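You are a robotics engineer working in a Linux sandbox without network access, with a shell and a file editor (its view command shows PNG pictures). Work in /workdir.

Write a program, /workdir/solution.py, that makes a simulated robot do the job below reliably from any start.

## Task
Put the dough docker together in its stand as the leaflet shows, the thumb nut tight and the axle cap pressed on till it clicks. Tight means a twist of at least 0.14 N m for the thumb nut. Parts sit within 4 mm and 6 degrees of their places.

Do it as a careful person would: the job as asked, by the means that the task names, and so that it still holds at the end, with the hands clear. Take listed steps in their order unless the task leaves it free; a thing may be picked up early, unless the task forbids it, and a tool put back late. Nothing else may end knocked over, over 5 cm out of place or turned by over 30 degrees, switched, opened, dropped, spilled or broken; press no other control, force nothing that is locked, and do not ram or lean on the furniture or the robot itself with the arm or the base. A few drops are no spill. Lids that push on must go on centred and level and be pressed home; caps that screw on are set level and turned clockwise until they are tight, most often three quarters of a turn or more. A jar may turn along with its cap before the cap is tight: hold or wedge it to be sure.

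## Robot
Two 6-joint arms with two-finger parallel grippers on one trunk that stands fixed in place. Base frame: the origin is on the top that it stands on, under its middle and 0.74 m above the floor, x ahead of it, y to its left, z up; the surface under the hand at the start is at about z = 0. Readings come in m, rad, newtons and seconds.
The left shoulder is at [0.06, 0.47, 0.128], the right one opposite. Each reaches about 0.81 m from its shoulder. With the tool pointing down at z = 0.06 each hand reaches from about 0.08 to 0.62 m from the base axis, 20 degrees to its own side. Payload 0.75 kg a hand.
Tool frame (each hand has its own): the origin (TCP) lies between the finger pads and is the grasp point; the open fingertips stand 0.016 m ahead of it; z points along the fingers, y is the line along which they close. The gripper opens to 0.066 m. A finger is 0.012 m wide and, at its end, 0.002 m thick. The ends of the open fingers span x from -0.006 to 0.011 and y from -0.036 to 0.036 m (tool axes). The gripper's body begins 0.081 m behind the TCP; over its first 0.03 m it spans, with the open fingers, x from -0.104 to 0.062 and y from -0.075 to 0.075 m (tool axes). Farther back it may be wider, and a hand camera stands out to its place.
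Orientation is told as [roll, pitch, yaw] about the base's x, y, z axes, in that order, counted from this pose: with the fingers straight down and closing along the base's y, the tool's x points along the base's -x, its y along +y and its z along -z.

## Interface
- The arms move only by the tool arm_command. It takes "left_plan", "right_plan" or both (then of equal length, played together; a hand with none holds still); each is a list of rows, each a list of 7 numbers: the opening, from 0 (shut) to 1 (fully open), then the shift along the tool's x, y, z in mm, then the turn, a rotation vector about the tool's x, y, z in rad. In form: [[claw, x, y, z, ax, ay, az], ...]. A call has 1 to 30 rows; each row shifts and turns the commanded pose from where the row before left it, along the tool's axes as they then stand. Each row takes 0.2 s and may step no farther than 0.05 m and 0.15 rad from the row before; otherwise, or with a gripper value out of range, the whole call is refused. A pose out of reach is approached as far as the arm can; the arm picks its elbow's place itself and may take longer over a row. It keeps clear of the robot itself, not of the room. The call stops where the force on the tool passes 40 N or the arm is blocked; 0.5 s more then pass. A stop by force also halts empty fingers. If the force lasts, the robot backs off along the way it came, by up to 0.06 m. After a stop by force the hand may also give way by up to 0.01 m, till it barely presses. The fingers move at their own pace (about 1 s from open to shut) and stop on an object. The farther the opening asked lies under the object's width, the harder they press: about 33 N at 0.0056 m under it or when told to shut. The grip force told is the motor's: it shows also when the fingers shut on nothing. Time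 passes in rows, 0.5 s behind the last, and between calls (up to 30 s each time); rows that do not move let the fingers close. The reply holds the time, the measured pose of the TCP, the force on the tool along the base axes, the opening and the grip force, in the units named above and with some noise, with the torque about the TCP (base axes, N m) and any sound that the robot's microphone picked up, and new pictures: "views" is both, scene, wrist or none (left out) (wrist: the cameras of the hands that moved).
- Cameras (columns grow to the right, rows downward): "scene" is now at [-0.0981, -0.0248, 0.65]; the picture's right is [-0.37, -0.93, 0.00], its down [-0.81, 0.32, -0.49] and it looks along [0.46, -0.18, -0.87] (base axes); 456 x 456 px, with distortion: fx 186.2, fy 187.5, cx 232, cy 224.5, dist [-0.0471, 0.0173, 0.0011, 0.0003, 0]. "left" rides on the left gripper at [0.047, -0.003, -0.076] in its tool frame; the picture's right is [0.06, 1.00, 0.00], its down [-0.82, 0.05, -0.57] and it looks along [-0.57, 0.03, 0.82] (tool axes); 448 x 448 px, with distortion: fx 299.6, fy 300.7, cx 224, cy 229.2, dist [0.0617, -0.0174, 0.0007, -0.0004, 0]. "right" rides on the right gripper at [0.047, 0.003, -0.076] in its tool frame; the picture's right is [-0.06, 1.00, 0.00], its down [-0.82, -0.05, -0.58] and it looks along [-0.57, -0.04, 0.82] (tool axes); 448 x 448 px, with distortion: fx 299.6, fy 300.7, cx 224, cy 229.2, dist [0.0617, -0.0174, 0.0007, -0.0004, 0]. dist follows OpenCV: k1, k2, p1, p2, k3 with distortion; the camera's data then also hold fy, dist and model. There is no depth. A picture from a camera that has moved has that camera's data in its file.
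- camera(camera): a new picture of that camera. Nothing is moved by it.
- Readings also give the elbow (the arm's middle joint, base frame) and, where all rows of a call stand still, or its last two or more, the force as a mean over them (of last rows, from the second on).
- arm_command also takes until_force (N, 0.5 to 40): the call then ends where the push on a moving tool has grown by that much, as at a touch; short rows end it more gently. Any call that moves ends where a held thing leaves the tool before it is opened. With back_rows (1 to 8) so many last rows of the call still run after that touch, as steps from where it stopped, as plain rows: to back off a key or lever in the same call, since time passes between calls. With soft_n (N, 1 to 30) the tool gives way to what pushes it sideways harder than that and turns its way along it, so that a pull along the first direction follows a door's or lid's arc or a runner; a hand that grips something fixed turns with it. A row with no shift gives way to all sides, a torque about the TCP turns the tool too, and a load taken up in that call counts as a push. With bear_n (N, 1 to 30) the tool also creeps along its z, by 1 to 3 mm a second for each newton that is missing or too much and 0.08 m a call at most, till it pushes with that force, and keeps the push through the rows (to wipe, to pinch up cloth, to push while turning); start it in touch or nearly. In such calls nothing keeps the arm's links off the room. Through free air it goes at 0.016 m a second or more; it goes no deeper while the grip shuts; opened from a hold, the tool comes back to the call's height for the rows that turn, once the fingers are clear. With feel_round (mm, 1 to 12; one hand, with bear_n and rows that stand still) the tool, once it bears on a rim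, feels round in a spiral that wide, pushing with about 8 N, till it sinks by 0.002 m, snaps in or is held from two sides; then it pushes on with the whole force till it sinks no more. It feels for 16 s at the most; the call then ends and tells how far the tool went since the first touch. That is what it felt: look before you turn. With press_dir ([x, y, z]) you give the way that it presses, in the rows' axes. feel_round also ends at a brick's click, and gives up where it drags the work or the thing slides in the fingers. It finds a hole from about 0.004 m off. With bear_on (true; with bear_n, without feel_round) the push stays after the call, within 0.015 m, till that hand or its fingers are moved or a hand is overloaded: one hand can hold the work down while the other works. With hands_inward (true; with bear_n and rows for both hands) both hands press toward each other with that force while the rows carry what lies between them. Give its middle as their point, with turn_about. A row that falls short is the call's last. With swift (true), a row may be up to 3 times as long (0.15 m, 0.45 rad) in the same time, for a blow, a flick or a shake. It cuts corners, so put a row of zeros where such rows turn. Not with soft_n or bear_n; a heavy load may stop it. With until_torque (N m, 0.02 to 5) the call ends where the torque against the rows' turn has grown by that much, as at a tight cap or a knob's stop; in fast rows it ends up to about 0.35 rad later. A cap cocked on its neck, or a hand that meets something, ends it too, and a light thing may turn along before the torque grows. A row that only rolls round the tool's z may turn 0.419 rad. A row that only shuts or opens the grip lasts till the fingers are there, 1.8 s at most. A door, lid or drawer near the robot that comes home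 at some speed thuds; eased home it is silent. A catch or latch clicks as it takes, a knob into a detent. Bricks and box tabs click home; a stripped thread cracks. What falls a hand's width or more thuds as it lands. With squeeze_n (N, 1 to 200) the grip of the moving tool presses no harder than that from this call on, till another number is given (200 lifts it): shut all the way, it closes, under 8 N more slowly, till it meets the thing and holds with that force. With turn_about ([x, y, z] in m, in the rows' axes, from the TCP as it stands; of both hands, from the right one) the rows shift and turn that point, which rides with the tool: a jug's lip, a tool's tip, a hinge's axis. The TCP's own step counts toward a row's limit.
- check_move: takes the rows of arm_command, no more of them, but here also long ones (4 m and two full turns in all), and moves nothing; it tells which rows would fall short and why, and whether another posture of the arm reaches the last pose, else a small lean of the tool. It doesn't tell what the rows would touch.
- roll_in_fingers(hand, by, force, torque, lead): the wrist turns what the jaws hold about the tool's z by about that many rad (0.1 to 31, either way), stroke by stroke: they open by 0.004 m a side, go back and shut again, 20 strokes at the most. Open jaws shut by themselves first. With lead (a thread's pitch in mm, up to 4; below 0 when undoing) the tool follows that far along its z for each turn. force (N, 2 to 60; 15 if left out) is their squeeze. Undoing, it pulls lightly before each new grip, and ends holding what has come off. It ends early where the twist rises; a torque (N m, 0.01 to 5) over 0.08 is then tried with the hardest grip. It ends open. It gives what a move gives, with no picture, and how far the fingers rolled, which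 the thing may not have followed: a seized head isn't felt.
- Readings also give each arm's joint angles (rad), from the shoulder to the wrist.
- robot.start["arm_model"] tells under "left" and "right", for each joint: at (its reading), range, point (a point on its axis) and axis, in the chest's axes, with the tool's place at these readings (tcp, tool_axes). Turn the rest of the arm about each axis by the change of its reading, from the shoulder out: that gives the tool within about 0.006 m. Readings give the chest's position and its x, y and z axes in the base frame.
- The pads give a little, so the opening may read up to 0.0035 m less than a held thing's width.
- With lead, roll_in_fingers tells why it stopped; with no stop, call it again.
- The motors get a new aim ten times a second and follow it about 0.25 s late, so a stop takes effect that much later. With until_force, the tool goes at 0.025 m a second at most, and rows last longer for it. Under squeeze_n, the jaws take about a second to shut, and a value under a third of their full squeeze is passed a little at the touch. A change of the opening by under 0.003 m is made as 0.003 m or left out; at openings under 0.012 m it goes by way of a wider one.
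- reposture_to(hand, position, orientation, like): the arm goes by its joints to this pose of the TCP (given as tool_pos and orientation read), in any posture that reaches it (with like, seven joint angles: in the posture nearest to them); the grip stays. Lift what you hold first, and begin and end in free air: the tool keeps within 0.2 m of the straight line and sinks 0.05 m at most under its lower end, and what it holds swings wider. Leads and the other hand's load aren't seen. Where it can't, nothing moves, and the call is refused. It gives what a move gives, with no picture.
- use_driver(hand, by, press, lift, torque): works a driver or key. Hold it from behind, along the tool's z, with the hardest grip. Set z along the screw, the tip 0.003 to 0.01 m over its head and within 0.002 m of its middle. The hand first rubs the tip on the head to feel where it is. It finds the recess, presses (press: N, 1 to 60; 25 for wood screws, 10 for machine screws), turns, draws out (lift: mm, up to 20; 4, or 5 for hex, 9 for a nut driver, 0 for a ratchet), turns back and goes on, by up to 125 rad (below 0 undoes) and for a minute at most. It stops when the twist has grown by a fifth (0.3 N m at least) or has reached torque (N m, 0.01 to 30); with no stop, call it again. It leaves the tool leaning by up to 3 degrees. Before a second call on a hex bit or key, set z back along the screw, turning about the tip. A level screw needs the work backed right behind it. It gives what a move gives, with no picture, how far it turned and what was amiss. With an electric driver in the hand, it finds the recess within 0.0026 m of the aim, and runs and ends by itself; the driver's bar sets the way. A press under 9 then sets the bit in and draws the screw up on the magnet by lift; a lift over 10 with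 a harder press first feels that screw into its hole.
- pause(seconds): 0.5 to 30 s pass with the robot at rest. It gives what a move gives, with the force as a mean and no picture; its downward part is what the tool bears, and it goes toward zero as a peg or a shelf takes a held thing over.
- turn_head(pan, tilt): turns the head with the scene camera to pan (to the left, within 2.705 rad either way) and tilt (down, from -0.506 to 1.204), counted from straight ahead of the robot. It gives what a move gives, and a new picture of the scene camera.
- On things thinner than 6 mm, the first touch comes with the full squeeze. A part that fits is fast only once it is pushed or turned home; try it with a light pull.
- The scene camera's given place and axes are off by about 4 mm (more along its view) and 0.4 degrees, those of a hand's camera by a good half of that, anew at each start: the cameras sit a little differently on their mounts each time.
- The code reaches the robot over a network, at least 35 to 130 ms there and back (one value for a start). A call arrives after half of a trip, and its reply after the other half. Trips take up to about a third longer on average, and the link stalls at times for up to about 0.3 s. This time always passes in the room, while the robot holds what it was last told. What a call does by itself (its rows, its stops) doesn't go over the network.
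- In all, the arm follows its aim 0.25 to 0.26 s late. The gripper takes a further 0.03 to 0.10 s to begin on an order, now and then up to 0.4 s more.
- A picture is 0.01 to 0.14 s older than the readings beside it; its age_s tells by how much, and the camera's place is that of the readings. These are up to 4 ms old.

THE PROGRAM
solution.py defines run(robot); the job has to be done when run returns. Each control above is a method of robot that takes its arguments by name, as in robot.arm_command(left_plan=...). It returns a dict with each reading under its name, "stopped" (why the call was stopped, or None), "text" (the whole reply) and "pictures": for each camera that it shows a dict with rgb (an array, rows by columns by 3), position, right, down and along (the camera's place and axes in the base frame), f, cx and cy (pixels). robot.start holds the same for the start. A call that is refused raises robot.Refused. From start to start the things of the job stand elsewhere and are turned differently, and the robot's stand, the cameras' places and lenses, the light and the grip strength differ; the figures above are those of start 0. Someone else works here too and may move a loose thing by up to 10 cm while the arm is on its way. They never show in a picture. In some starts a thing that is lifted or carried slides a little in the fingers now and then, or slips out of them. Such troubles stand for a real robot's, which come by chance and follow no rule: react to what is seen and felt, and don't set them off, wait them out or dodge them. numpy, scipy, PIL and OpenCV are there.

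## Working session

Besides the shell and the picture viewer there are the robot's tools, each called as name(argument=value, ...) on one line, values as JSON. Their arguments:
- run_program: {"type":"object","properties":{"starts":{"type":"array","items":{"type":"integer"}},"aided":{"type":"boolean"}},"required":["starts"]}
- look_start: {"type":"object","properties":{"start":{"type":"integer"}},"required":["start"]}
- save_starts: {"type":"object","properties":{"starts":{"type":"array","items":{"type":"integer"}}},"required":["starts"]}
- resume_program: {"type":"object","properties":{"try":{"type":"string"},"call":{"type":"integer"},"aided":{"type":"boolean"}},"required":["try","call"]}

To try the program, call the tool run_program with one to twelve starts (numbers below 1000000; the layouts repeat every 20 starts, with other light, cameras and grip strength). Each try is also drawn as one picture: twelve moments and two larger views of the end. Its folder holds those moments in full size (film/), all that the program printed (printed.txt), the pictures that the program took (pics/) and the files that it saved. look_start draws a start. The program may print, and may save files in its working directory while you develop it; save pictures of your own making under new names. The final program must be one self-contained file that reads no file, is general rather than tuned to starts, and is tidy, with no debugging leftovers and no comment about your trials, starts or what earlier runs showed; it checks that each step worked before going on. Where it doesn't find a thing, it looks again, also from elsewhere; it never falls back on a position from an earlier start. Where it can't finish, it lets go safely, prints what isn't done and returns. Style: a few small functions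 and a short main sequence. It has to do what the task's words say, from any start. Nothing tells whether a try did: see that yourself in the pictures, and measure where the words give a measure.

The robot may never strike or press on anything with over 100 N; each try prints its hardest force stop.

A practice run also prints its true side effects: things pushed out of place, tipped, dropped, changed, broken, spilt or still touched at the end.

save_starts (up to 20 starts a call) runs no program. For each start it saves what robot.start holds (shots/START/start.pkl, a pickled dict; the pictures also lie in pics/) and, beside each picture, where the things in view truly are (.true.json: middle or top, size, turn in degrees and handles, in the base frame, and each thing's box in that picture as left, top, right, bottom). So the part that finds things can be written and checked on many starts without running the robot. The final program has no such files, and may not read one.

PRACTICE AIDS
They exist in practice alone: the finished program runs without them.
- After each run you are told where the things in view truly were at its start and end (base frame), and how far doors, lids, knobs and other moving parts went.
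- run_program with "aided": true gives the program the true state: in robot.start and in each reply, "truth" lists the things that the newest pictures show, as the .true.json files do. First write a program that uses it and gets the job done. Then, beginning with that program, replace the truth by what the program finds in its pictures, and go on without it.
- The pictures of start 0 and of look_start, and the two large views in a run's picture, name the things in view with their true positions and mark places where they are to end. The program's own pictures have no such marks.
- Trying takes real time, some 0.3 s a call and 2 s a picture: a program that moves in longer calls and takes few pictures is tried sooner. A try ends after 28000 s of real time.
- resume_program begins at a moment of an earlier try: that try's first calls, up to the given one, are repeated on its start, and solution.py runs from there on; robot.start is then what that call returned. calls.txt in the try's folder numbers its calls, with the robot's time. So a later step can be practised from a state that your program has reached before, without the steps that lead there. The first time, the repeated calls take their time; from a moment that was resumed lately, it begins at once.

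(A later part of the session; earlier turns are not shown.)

View /workdir/tmp/a.png

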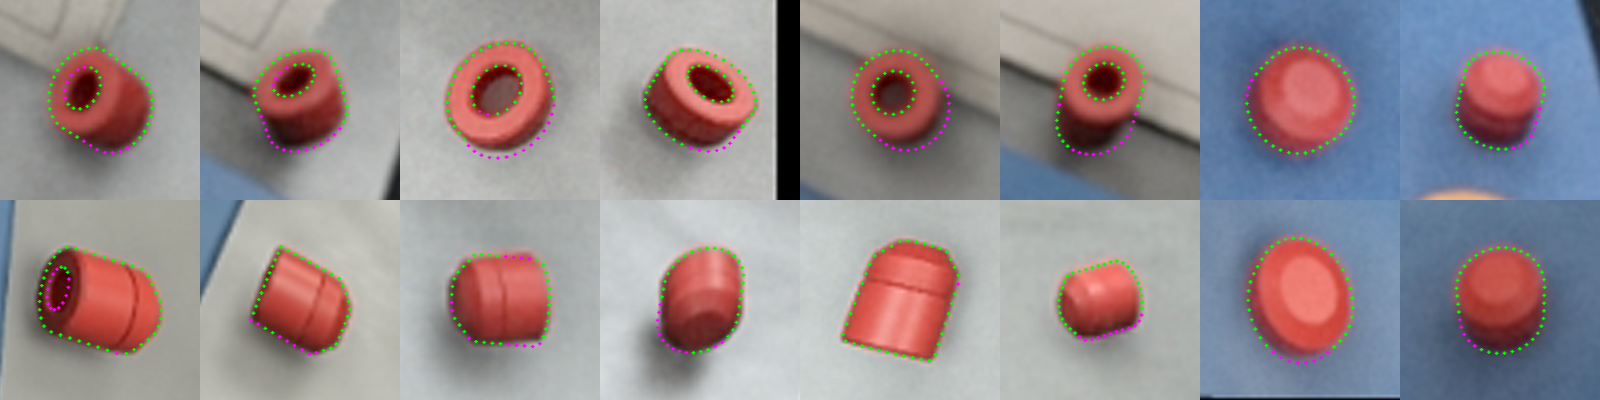

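```bash
cd /workdir && wc -l src/*.py dev/*.py && cat dev/mk.sh && cat src/a_base.py src/b_arm.py
```

```text
    89 src/a_base.py
   159 src/b_arm.py
   170 src/c_view.py
   189 src/d_parts.py
    96 src/e_calib.py
    62 src/f_room.py
   112 src/g_job.py
    67 src/h_frame.py
   122 src/i_rings.py
   207 dev/L.py
  1066 dev/S.py
    14 dev/crop.py
    96 dev/data.py
    13 dev/e1.py
    28 dev/e2.py
    28 dev/e3.py
    35 dev/e4.py
    40 dev/e5.py
    12 dev/e6.py
    16 dev/e7.py
    19 dev/e8.py
    27 dev/e9.py
    46 dev/kin.py
    44 dev/lib0.py
    55 dev/lib1.py
    42 dev/log.py
    14 dev/mont.py
     7 dev/state.py
    81 dev/vis.py
    36 dev/vis2.py
  2992 total
#!/bin/bash
# mk.sh [extra files]: builds solution.py and dev/S.py
cd /workdir; cat src/*.py > dev/S.py; cat src/*.py "$@" > solution.py; python3 -c "import ast;ast.parse(open('solution.py').read())" && wc -l solution.py
"""Puts the dough docker together in its stand.

The hand cameras first survey the board; these pictures also calibrate both arms. Every part is
then found by fitting its outline to the pictures, measured again in the fingers, brought to its
place and checked there. Lengths are in metres, angles in radians.
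"""
from copy import copy
from itertools import product

import cv2
import numpy as np
from scipy.optimize import least_squares, lsq_linear
from scipy.spatial.transform import Rotation

X, Y, Z = np.eye(3)
BOARD_TOP = 0.012


class Failed(Exception):
    """A step did not work."""


# ---------------------------------------------------------------- geometry

def unit(v):
    return v / (np.linalg.norm(v, axis=-1, keepdims=True) + 1e-12)


def norm(v):
    return np.linalg.norm(v, axis=-1)


def turn(v):
    """The rotation matrix of a rotation vector."""
    return cv2.Rodrigues(np.asarray(v, float))[0]


def turn_of(R):
    """The rotation vector of a rotation matrix."""
    return Rotation.from_matrix(R).as_rotvec()


def swing(a, b):
    """The least rotation that takes direction a to direction b."""
    axis = np.cross(a, b)
    return turn(unit(axis) * np.arctan2(norm(axis), a @ b))


def wrap(angle, period=2 * np.pi):
    return (angle + period / 2) % period - period / 2


def heading(v):
    return np.arctan2(v[1], v[0])


def between(a, b, n):
    return np.asarray(a) + np.linspace(0, 1, n)[:, None] * (np.asarray(b) - a)


def grid(reach, step, first=X, second=Y):
    t = np.arange(-reach, reach + step / 2, step)
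    return (t[:, None, None] * first + t[None, :, None] * second).reshape(-1, len(first))


class Pose:
    """A place p with axes R; pose @ other chains poses, pose @ points moves points."""

    def __init__(self, p=(0, 0, 0), R=np.eye(3)):
        self.p, self.R = np.array(p, float), np.array(R, float)

    def __matmul__(self, other):
        if isinstance(other, Pose):
            return Pose(self.p + self.R @ other.p, self.R @ other.R)
        return self.p + np.asarray(other) @ self.R.T

    def __add__(self, shift):
        return Pose(self.p + shift, self.R)

    def inverse(self):
        return Pose(-self.R.T @ self.p, self.R.T)

    def nudged(self, change):
        """Shifted and turned along its own axes by six numbers."""
        return self @ Pose(change[:3], turn(change[3:6]))

    def toward(self, other, share):
        return Pose(self.p + share * (other.p - self.p), self.R @ turn(share * turn_of(self.R.T @ other.R)))


# ---------------------------------------------------------------- arms

UPPER_ARM, FOREARM, HAND = np.array([0.05955, 0, 0.3]), 0.3, 0.1997
JOINT_LOW = np.array([-2.95, -1.75, 0.28, -2.95, -1.75, -2.95])
JOINT_HIGH = np.array([2.95, 1.2, 3.05, 2.95, 2.1, 2.95])
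JOINT_STEP = np.array([0.07, 0.07, 0.09, 0.11, 0.11, 0.13])
RUN_UP = np.array([0.008, 0.006, 0.008, 0.014, 0.014, 0.014])
FULL_GAP = 0.066


class Arm:
    """One arm. Joint angles are as read; poses are true ones, corrected by the calibration."""

    def __init__(self, robot, name):
        self.robot, self.name = robot, name
        self.side = 1 if name == 'left' else -1
        self.shoulder = np.array([0.06, 0.47 * self.side, 0.128])
        self.error = np.zeros(15)  # joint offsets, shift of the base, shift and turn of the tool
        self.claw = 1.0
        self.way = np.zeros(6)  # the way that each joint last went
        self.read(robot.start)
        camera = self.told.inverse() @ camera_pose(robot.start['pictures'][name])
        self.mount = Pose([0.047, -0.003 * self.side, -0.0755], camera.R)  # the camera in the tool's axes

    def read(self, reply):
        self.reply = reply
        self.gap = reply[self.name + '_finger_gap']
        R = Rotation.from_euler('xyz', reply[self.name + '_orientation']).as_matrix() * [-1, 1, -1]
        self.told = Pose(reply[self.name + '_tool_pos'], R)
        rough = np.delete(reply[self.name + '_joint angles'], 2) * np.where([1, 0, 0, 1, 0, 1], -self.side, 1)
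        fine = self.inverse(self.told, rough)
        self.q = rough if fine is None else fine
        return reply

    def links(self, q):
        """The tool's pose, and each joint's place and axis."""
        R, p, places, axes = np.eye(3), self.shoulder, [], []
        for angle, axis, link in zip(q, (Z, Y, Y, Z, Y, Z), (0 * Z, UPPER_ARM, FOREARM * Z, 0 * Z, 0 * Z, HAND * Z)):
            R = R @ turn(angle * axis)
            places.append(p)
            axes.append(R @ axis)
            p = p + R @ link
        return Pose(p, R), np.array(places), np.array(axes)

    def inverse(self, pose, like=None):
        wrist, upper = pose.p - HAND * pose.R[:, 2] - self.shoulder, norm(UPPER_ARM)
        cos = (wrist @ wrist - upper ** 2 - FOREARM ** 2) / (2 * upper * FOREARM)
        if abs(cos) > 1:
            return None
        bend, knee = np.arccos(cos), np.arctan2(UPPER_ARM[0], UPPER_ARM[2])
        lean = np.arctan2(norm(wrist[:2]), wrist[2]) - np.arctan2(FOREARM * np.sin(bend), upper + FOREARM * cos)
        M = turn(-(lean + bend) * Y) @ turn(-heading(wrist) * Z) @ pose.R
        q = np.array([heading(wrist), lean - knee, bend + knee,
                      heading(M[:, 2]), np.arccos(np.clip(M[2, 2], -1, 1)), np.arctan2(M[2, 1], -M[2, 0])])
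        flipped = np.r_[q[:3], wrap(q[3] + np.pi), -q[4], wrap(q[5] + np.pi)]
        return q if like is None else min(q, flipped, key=lambda option: norm(option - like))

    def pose(self, q=None, error=None):
        q, error = self.q if q is None else q, self.error if error is None else error
        return self.links(q + error[:6])[0].nudged(error[9:]) + error[6:9]

    def joints(self, pose, like=None):
        """The joint angles for a pose, or None where the arm cannot take it."""
        q = self.inverse((pose + -self.error[6:9]) @ Pose().nudged(self.error[9:]).inverse(), like)
        if q is None:
            return None
        q = q - self.error[:6]
        return q if np.all((q > JOINT_LOW) & (q < JOINT_HIGH)) else None

    def downward(self, place, lean=0.0, spin=0.0, sway=0.0):
        """Axes of a tool that points down at a place, leans away from the shoulder and is spun."""
        return turn(heading(place - self.shoulder) * Z) @ turn((np.pi - lean) * Y) @ turn(sway * X) @ turn(spin * Z)

    def command(self, q, way):
        """The pose to ask for, so that weight and friction leave the joints at q."""
        reach = norm((self.links(q)[1][3] - self.shoulder)[:2])
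        sag = np.array([0, 0.048 * reach, 0.005, 0, 0, 0])
        friction = np.array([0.0025, 0.004 + 0.033 * reach, 0.007, 0.0025, 0.0043, 0.0037])
        return self.links(q - sag + way * friction)[0]

    def send(self, rows, **options):
        for start in range(0, len(rows), 30):
            plan = [[self.claw] + [float(v) for v in row] for row in rows[start:start + 30]]
            reply = self.read(self.robot.arm_command(**{self.name + '_plan': plan}, **options))
            if reply['stopped']:
                self.way = np.zeros(6)
                break
        return reply

    def follow(self, path, way=None, rest=1, **options):
        """Goes through a list of joint angles and comes to rest."""
        rows, last, at = [], self.q, self.command(self.q, self.way)
        for q, ahead in zip([self.q] + path, path[:1] + path):
            moves = np.abs(ahead - last) > 1e-3
            self.way, last = np.where(moves, np.sign(ahead - last), self.way) if way is None else way, np.where(moves, q, last)
            goal = self.command(q, self.way)
            angle = turn_of(at.R.T @ goal.R)
            count = int(max(norm(goal.p - at.p) / 0.049, norm(angle) / 0.149)) + 1
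            rows += [np.r_[(goal.p - at.p) @ at.R @ turn(angle * i / count) * 1000, angle] / count for i in range(count)]
            at = goal
        return self.send(rows + [np.zeros(6)] * rest, **options)

    def rest(self):
        return np.array([-0.33 * self.side, -0.48, 1.96, 0, 1.66, 0])

    def arc(self, start, end, pace=1.0):
        """Joint angles on the direct way between two postures."""
        return list(between(start, end, int(np.abs((end - start) / JOINT_STEP / pace).max()) + 2)[1:])

    def chain(self, q, poses, step=0.02):
        """Joint angles on straight ways from a posture through some poses, or None if it cannot be done."""
        start, path = self.pose(q), [q]
        for goal in poses:
            count = int(max(norm(goal.p - start.p) / step, norm(turn_of(start.R.T @ goal.R)) / 0.1)) + 1
            for i in range(count):
                path.append(self.joints(start.toward(goal, (i + 1) / count), path[-1]))
                if path[-1] is None or np.abs(path[-1] - path[-2]).max() > 0.5:
                    return None
            start = goal
        return path[1:]

    def line(self, goal, step=0.02):
        path = self.chain(self.q, [goal], step)
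        if path is None:
            raise Failed(f'the {self.name} arm cannot reach that far')
        return path

    def move(self, goal, step=0.02, **options):
        return self.follow(self.line(goal, step), **options)

    def creep(self, goal, point, way):
        """A fine move of a point of the tool to where the goal has it, in which no joint turns back."""
        end = self.joints(goal, self.q)
        if end is None:
            raise Failed(f'the {self.name} arm cannot reach that far')
        _, places, axes = self.links(end)
        effect = np.hstack([np.cross(axes, goal @ point - places), axes]).T / np.array([[3e-4, 3e-4, 1e-3, 0.01, 0.01, 0.02]]).T
        step = way * lsq_linear(effect * way, effect @ (end - self.q), (0, np.inf)).x
        return self.follow(list(between(self.q, self.q + step, int(norm(step) / 0.02) + 2)[1:]), way, 2)

    def ease(self, goal, point, onward):
        """Comes to a pose with each joint taking up its play on the way that it will have to go on."""
        path = self.chain(self.q, [goal + -onward, goal], 1)
        if path is None:
            raise Failed(f'the {self.name} arm cannot reach that far')
        way = np.where(path[-1] < path[-2], -1, 1)
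        run_up = path[-1] - path[-2] + way * RUN_UP
        self.move(self.pose(path[-1] - 1.4 * run_up), 0.012)
        for share in (0.8, 0.4, 0.15, 0):
            self.creep(self.pose(path[-1] - share * run_up), point, way)

    def grip(self, gap, **options):
        self.claw = float(np.clip(gap / FULL_GAP, 0, 1))
        return self.send([np.zeros(6)] * 2, **options)

    def look(self):
        return View(self.send([np.zeros(6)], views='wrist')['pictures'][self.name], self)
```

```bash
cd /workdir && cat src/c_view.py src/d_parts.py
```

```text
# ---------------------------------------------------------------- pictures

FINGER = np.array([[-18.9, 4.7, -30], [-1.5, -0.2, 16.5], [8.4, 0.1, 17.4], [14.4, 15.8, -15]]) / 1000


def camera_pose(picture):
    axes = np.array([picture['right'], picture['down'], picture['along']]).T
    return Pose(picture['position'], Rotation.from_matrix(axes).as_matrix())


def finger_corners(gap, side):
    """The outline of a finger as the hand's camera sees it, in the tool's axes."""
    return (FINGER + gap / 2 * Y) * [1, side, 1]


class View:
    """A picture with its camera; `free` marks what the fingers do not hide."""

    def __init__(self, picture, arm=None):
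        self.lens = np.array([[picture['f'], 0, picture['cx']], [0, picture['fy'], picture['cy']], [0, 0, 1]])
        self.dist = np.array(picture['dist'], float)
        self.image = cv2.GaussianBlur(np.asarray(picture['rgb'], np.float32), (0, 0), 0.8)
        self.across, self.down = (cv2.Sobel(self.image, -1, i, 1 - i, ksize=1) / 2 for i in (1, 0))
        self.free = np.pad(np.ones(np.array(self.image.shape[:2]) - 6, np.uint8), 3)
        self.picture, self.arm, self.camera = picture, arm, camera_pose(picture)
        if arm:
            self.q, self.gap, self.tool = arm.q, arm.gap, arm.pose()
            self.camera = self.tool @ arm.mount
            for side in (1, -1):
                back, near, far, root = self.tool @ finger_corners(self.gap, side)
                line = self.project(np.vstack([between(1.6 * back - 0.6 * near, near, 8), between(far, 1.9 * root - 0.9 * far, 8)]))
                edge = 225 + 700 * side
                outline = [np.round(np.vstack([line, [[edge, line[-1, 1]], [edge, 900], [line[0, 0], 900]]])).astype(np.int32)]
                cv2.polylines(cv2.fillPoly(self.free, outline, 0), outline, True, 0, 5)

    def in_hand(self):
        """The same picture, with its camera placed in the tool's axes."""
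        view = copy(self)
        view.camera = self.arm.mount
        return view

    def project(self, points, camera=None):
        camera = camera or self.camera
        local = (points - camera.p) @ camera.R
        x, y = (local[..., i] / np.maximum(local[..., 2], 1e-3) for i in (0, 1))
        k1, k2, p1, p2, k3 = self.dist
        r2 = np.minimum(x * x + y * y, 3)
        gain = 1 + r2 * (k1 + r2 * (k2 + r2 * k3))
        bent = np.stack([x * gain + 2 * p1 * x * y + p2 * (r2 + 2 * x * x), y * gain + 2 * p2 * x * y + p1 * (r2 + 2 * y * y)], -1)
        return bent * np.diag(self.lens)[:2] + self.lens[:2, 2]

    def sample(self, image, pixels, how=cv2.INTER_LINEAR):
        flat = np.clip(pixels, -9, 999).astype(np.float32).reshape(-1, pixels.shape[-2], 2)
        return cv2.remap(image, flat, None, how).reshape(pixels.shape[:-1] + image.shape[2:])

    def shows(self, points):
        return self.sample(self.free, self.project(points), cv2.INTER_NEAREST) > 0

    def colour(self, points):
        return self.sample(self.image, self.project(points))

    def normals(self, points, tangents):
        along = unit(self.project(points + 1e-4 * tangents) - self.project(points))
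        return along[:, ::-1] * [-1, 1]

    def contrast(self, pixels, normals, tint, how=cv2.INTER_LINEAR):
        """How fast the colour changes across a line: toward the tint, or any way if that is zero."""
        slope = self.sample(self.across, pixels, how) * normals[..., :1] + self.sample(self.down, pixels, how) * normals[..., 1:]
        return np.where(tint.any(-1), (slope * tint).sum(-1), norm(slope))

    def edges(self, pixels, normals, tint, reach):
        """Offset and strength of the best edge within reach of each pixel."""
        steps = np.arange(-reach - 0.5, reach + 0.6, 0.5)
        power = self.contrast(pixels[:, None] + steps[:, None] * normals[:, None], normals[:, None], tint[:, None], cv2.INTER_CUBIC)
        peak = (power[:, 1:-1] >= power[:, :-2]) & (power[:, 1:-1] > power[:, 2:])
        rows, best = np.arange(len(pixels)), np.argmax(peak * power[:, 1:-1] / (1 + (steps[1:-1] / reach) ** 2), 1)
        before, top, after = (power[rows, best + i] for i in range(3))
        fine = np.clip(0.25 * (before - after) / np.minimum(before - 2 * top + after, -1e-6), -0.5, 0.5)
        return steps[best + 1] + fine, top * peak[rows, best]


# ---------------------------------------------------------------- fitting outlines
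# A shape is a function of the eye's place in the thing's own axes. It gives rows of nine numbers:
# a point of the outline, its direction, and the change of colour toward its right-hand side.

ANY, DARKER = np.zeros(3), -np.ones(3) / 3


def outline(points, tangents, tint=ANY):
    return np.hstack(np.broadcast_arrays(points, tangents, tint))


def edge(a, b, count, tint=ANY):
    return outline(between(a, b, count), unit(np.subtract(b, a)), tint)


def rim(radius, height, count, tint=ANY, span=(0, 2 * np.pi)):
    angle = span[0] + (np.arange(count) + 0.5) * (span[1] - span[0]) / count
    out = np.c_[np.cos(angle), np.sin(angle), 0 * angle]
    return outline(radius * out + height * Z, np.cross(Z, out), tint)


def rod(a, b, radius, eye, count, tint=ANY):
    """The two flanks of a cylinder."""
    a, b = np.array(a, float), np.array(b, float)
    out = radius * unit(np.cross(b - a, eye - a))
    return np.vstack([edge(a + out, b + out, count, tint), edge(b - out, a - out, count, tint)])


def silhouette(points, eye, count, tint):
    """The outline of the convex body that some points span."""
    local = (points - eye) @ swing(Z, unit(points.mean(0) - eye))
    flat = local[:, :2] / local[:, 2:]
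    hull = cv2.convexHull(np.float32(flat), clockwise=True, returnPoints=False).ravel()
    hull = np.r_[hull, hull[0]]
    length = np.r_[0, np.cumsum(norm(np.diff(flat[hull], axis=0)))]
    place = np.interp((np.arange(count) + 0.5) / count * length[-1], length, np.arange(len(hull)))
    first, second = points[hull[place.astype(int)]], points[hull[place.astype(int) + 1]]
    return outline(first + (place % 1)[:, None] * (second - first), unit(second - first), tint)


def visible_outline(view, shape, pose):
    rows = shape(pose.inverse() @ view.camera.p)
    rows = rows[view.shows(pose @ rows[:, :3])] if len(rows) else rows
    return rows[:, :3], rows[:, 3:6], rows[:, 6:]


def search(views, shape, pose, shifts):
    """The shifted pose whose outline lies best on the edges of the pictures."""
    score = np.zeros(len(shifts))
    for view in views:
        rows = shape(pose.inverse() @ view.camera.p)
        points = pose @ rows[:, :3]
        power = view.contrast(view.project(points + shifts[:, None]), view.normals(points, rows[:, 3:6] @ pose.R.T), rows[:, 6:])
        score += np.where(view.shows(points + shifts[:, None]), np.tanh(power / 8), 0.15).sum(1)
    return pose + shifts[np.argmax(score)]


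def fit(views, shape, pose, doubt, reaches=(4, 3, 2, 1.5), start=np.zeros(6)):
    """Refines a pose, within the doubt about its own six ways to move.

    Gives it with the share and the number of outline points that then lie on an edge.
    """
    doubt, change = np.array(doubt, float), start.copy()
    for reach in reaches:
        now, effects, offsets, weights = pose.nudged(change * doubt), [np.zeros((0, 6))], [[]], [[]]
        for view in views:
            points, tangents, tint = visible_outline(view, shape, now)
            if len(points):
                pixels, normals = view.project(now @ points), view.normals(now @ points, tangents @ now.R.T)
                offset, power = view.edges(pixels, normals, tint, reach)
                moved = np.array([view.project(pose.nudged((change + step) * doubt) @ points) for step in 0.01 * np.eye(6)])
                effects.append(100 * ((moved - pixels) * normals).sum(-1).T)
                offsets.append(offset)
                weights.append(np.clip((power - 1.5) / 6, 0, 1))
        effect, offset, weight, step = np.vstack(effects), np.concatenate(offsets), np.concatenate(weights), np.zeros(6)
        for scale in reach / np.array([1, 2, 3, 3]):
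            trust = weight / (1 + ((offset - effect @ step) / scale) ** 2) ** 2
            step = np.linalg.solve(effect.T @ (effect * trust[:, None]) + np.eye(6), effect.T @ (trust * offset) - change)
        change += step
    good = (np.abs(offset - effect @ step) < 0.8) & (weight > 0.15)
    return pose.nudged(change * doubt), good.sum() / max(len(good), 1), good.sum()



def refit(views, shape, pose, doubt, reaches=(5, 3, 2, 1.5), tries=12):
    """The best of several fits that begin at different poses within the doubt."""
    starts = np.random.default_rng(0).normal(size=(tries, 6)) * np.linspace(0, 1, tries)[:, None]
    return max((fit(views, shape, pose, doubt, reaches, start) for start in starts), key=lambda result: result[1])

# ---------------------------------------------------------------- the parts and how to find them

HOLE = 0.0046
RADIUS = {'disc': 0.0179, 'spacer': 0.0107, 'wheel': 0.019, 'nut': 0.0148, 'cap': 0.009}
HEIGHT = {'disc': 0.010, 'spacer': 0.010, 'wheel': 0.012, 'nut': 0.014, 'cap': 0.017}
PIN_REACH, PEG_SEAT = 0.0285, 0.020


def ramp(value, low, high):
    return np.clip((value - low) / (high - low), 0, 1)


def likeness(kind, colours):
    """How much these colours look like a kind of thing, from 0 to 1."""
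    r, g, b = np.moveaxis(colours, -1, 0)
    total = r + g + b + 15
    red, yellow, blue = (r - g) / total, (g - b) / total, (b - r) / total
    if kind == 'board':
        return ramp(blue, 0.08, 0.16)
    if kind == 'disc':
        return ramp(red, 0.07, 0.14) * ramp(yellow, 0.05, 0.11)
    if kind == 'nut':
        return ramp(red, 0.2, 0.14) * ramp(yellow, 0.06, 0.12)
    if kind == 'cap':
        return ramp(red, 0.15, 0.28) * ramp(yellow, 0.12, 0.07)
    return ramp(np.abs(blue), 0.18, 0.1) * (ramp(total, 350, 250) if kind == 'spacer' else ramp(total, 250, 480))


def from_above(view, height, middle, reach, step=0.002):
    """The points of a level square, their colours in a picture and which of them it shows."""
    points = grid(reach, step) + [*middle[:2], height]
    points = points.reshape(-1, round(len(points) ** 0.5), 3)
    return points, view.colour(points), view.shows(points)


def spots(view, kind, height, middle, reach):
    """Places where a patch of this kind's colour and size stands out, the clearest first."""
    points, colours, shown = from_above(view, height, middle, reach + 0.04)
    like, distance = likeness(kind, colours) * shown, norm(grid(0.04, 0.002)).reshape(41, 41)
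    outer = (PIN_REACH if kind == 'wheel' else RADIUS[kind]) + 0.003

    def mean(low, high):
        kernel = np.float32((distance >= low) & (distance <= high))
        part = cv2.filter2D(np.float32(shown), -1, kernel / kernel.sum())
        return cv2.filter2D(like, -1, kernel / kernel.sum()) / np.maximum(part, 0.6)

    score = mean(0 if kind == 'cap' else HOLE + 0.001, RADIUS[kind]) - mean(outer, outer + 0.007)
    peaks = (score > 0.35) & (score == cv2.dilate(score, np.ones((13, 13)))) & shown
    peaks &= np.abs(points - middle)[..., :2].max(-1) < reach
    return points[peaks][np.argsort(-score[peaks])]


def ring(kind):
    """The shape of a ring, with the origin in the middle of its top."""
    tint = ANY if kind == 'spacer' else -X
    return lambda eye: np.vstack([rim(RADIUS[kind], 0, 40, tint), rim(HOLE, 0, 20, [0.8, 0.4, 0])])


def close_ring(kind):
    """The shape of a ring from near by: its rim, the bevel of its hole and what bounds the view through it."""
    outer = rim(0.0103, 0, 32, DARKER) if kind == 'spacer' else rim(RADIUS[kind] + 0.0001, 0, 40)

    def shape(eye):
        bore = rim(HOLE, -0.0006, 24)
        bore[bore[:, :2] @ eye[:2] < HOLE ** 2, 2] = 0.0006 - HEIGHT[kind]
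        return np.vstack([outer, rim(0.0052, 0, 20, -DARKER), bore])
    return shape


def rings_in(view, kind, height, middle, reach, most=8):
    """The tops of the level rings of a kind that a picture shows."""
    found = []
    for spot in spots(view, kind, height, middle, reach)[:most]:
        pose = search([view], ring(kind), Pose(spot), grid(0.009, 0.0008))
        pose, share, count = fit([view], ring(kind), pose, [0.005] * 3 + [0] * 3, (3, 2, 1.5))
        if share > 0.6 and count > 30 and all(norm(pose.p - other) > 0.015 for other in found):
            found.append(pose.p)
    return found


# The frame's own z is its axle, from the middle of the bottom bar; the handle points along its -y.
BAR, HANDLE_HEIGHT, HANDLE_START, HANDLE_END, HANDLE_RADIUS = 0.048, 0.078, 0.068, 0.186, 0.012
WIRE, COLLAR_TOP, TIP = 0.004, 0.018, 0.168
# The stand's origin lies in the middle of its plate's top; its post stands toward its -y.
PLATE, PLATE_TOP = np.array([0.0355, 0.1175, 0]), 0.024
SEAT = Pose([0, 0.075, WIRE])
REDDER = np.array([0.7, -0.35, -0.35])


def stack_top(kinds):
    return COLLAR_TOP + sum(HEIGHT[kind] for kind in kinds)


def on_handle(distance):
    return np.array([0, -distance, HANDLE_HEIGHT])


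def handle(eye):
    rows = [rod(on_handle(HANDLE_START + 0.01), on_handle(HANDLE_END - 0.01), HANDLE_RADIUS - 0.0002, eye, 16, -REDDER)]
    for distance, way, radius in ((HANDLE_START, Y, 0.0085), (HANDLE_END, -Y, 0.009)):
        end = Pose(on_handle(distance), swing(Z, way))
        seen_from = end.inverse() @ eye
        outer = heading(seen_from) + np.pi * (seen_from[2] > 0)
        arc = rim(radius, 0, 8, -REDDER, (outer - 1.1, outer + 1.1))
        rows.append(outline(end @ arc[:, :3], arc[:, 3:6] @ end.R.T * np.sign(seen_from[2]), -REDDER))
    return np.vstack(rows)


def frame_shape(eye, tint=(-0.7, 0, 0.7)):
    wires = ((0.025 * Z, (TIP - 0.005) * Z, 20), (-0.01 * Y, (0.006 - BAR) * Y, 6),
             (0.006 * Z - BAR * Y, on_handle(BAR) - 0.006 * Z, 10))
    return np.vstack([handle(eye)] + [rod(a, b, WIRE - 0.0003, eye, count, tint) for a, b, count in wires])


def upright_frame(eye):
    return frame_shape(eye, ANY)


def tip_shape(eye):
    """The end of the axle: a flat with a bevel round it."""
    away = heading(-eye)
    return np.vstack([rim(0.0032, 0, 24), rim(WIRE, -0.0008, 10, ANY, (away - 1.4, away + 1.4)), rod(-0.003 * Z, -0.02 * Z, WIRE, eye, 6)])


def tip_in(views, guess, reach=0.011):
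    """The axle's tip, known by its plain flat with an edge all round, and how clear it is from 0 to 1."""
    shifts = np.vstack([grid(reach, 0.0004) + z * Z for z in np.linspace(-0.003, 0.003, 7) * (len(views) > 1)])
    score, inside = 0, np.vstack([rim(0.0008, 0, 4), rim(0.0019, 0, 8)])[:, :3]
    for view in views:
        rows = tip_shape(view.camera.p - guess)
        points, moves = guess + rows[:, :3], (view.project(guess + shifts) - view.project(guess))[:, None]
        power = view.contrast(view.project(points) + moves, view.normals(points, rows[:, 3:6]), rows[:, 6:])
        slope = np.hypot(*(norm(view.sample(image, view.project(guess + inside) + moves)) for image in (view.across, view.down)))
        score = score + (np.tanh(power / 14).mean(1) - np.tanh(slope / 14).mean(1)) / len(views)
    start = Pose(guess + shifts[np.argmax(score)])
    pose, share, _ = fit(views, tip_shape, start, [0.0005, 0.0005, 0.0007 * (len(views) > 1), 0, 0, 0], (1.5, 1, 1))
    return pose.p, score.max()


def stand_shape(eye):
    corners = PLATE * [[1, -1, 0], [1, 1, 0], [-1, 1, 0], [-1, -1, 0]]
    rows = [edge(0.95 * a + 0.05 * b, 0.05 * a + 0.95 * b, 16, -X) for a, b in zip(corners, corners[1:])]
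    for side in (1, -1):
        x, y = 0.0104 * side, 0.0508 + 0.0347 * side
        wall, stop = 0.0138 * ((eye[0] - x) * side < 0), 0.0074 * ((eye[1] - y) * side < 0)
        rows.append(edge([x, 0.0508 - 0.029 * side, wall], [x, 0.0508 + 0.029 * side, wall], 10, -DARKER))
        rows.append(edge([0.004 * side, y, stop], [-0.004 * side, y, stop], 6, -DARKER))
    post = np.array([[x, y, 0] for x in (0.0186, -0.0186) for y in (-0.1025, -0.0895)])
    angles = wrap(np.array([heading(corner - eye) for corner in post]) - heading(post.mean(0) - eye))
    rows += [edge(corner + 0.01 * Z, corner + 0.085 * Z, 12) for corner in post[[np.argmin(angles), np.argmax(angles)]]]
    return np.vstack(rows)


def oblong_in(view, kind, height, middle, reach, size):
    """A level pose, its y along the length, for the patch of a kind's colour that is nearest a size."""
    points, colours, shown = from_above(view, height, middle, reach)
    mask = cv2.morphologyEx(np.uint8(likeness(kind, colours) * shown > 0.5), cv2.MORPH_OPEN, np.ones((5, 5)))
    count, labels = cv2.connectedComponents(mask)
    boxes = [cv2.minAreaRect(np.float32(points[labels == i][:, :2])) for i in range(1, count)]
    boxes = [box for box in boxes if np.all(np.abs(np.sort(box[1]) - size) < 0.012 + 0.1 * np.array(size))]
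    if not boxes:
        return None
    centre, sides, angle = min(boxes, key=lambda box: norm(np.sort(box[1]) - size))
    return Pose([*centre, height], turn(np.radians(angle + 90 * (sides[0] > sides[1])) * Z))


def best_fit(views, shape, guesses, doubt, reach=0.008):
    """The guess that fits best once it is refined, and the share of its outline that is seen."""
    fits = [fit(views, shape, search(views, shape, guess, grid(reach, 0.002)), doubt, (6, 4, 3, 2, 1.5)) for guess in guesses]
    pose, share, count = max(fits, key=lambda result: result[1] * min(result[2], 60), default=(None, 0, 0))
    return pose, share * (count > 40)


def stand_in(views, board):
    guesses = [oblong_in(view, 'wheel', PLATE_TOP, board.p, 0.32, (0.072, 0.22)) for view in views]
    guesses = [guess.nudged([0, 0, 0, 0, 0, way]) for guess in guesses if guess for way in (0, np.pi)]
    pose, share = best_fit(views, stand_shape, guesses[:6], [0.004, 0.004, 0.0005, 0, 0, 0.04], 0.016)
    return pose if share > 0.55 else None


def lying_frame_in(views, board):
    middle = Pose(-on_handle((HANDLE_START + HANDLE_END) / 2))
    guesses = [oblong_in(view, 'cap', BOARD_TOP + HANDLE_RADIUS, board.p, 0.32, (0.024, 0.118)) for view in views]
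    guesses = [guess.nudged([0, 0, 0, 0, 0, way]).nudged([0, 0, 0, 0, face, 0]) @ middle
               for guess in guesses if guess for way in (0, np.pi) for face in (np.pi / 2, -np.pi / 2)]
    pose, share = best_fit(views, frame_shape, guesses[:8], [0.0002, 0.004, 0.004, 0.04, 0.002, 0.002])
    return pose if share > 0.5 else None
```

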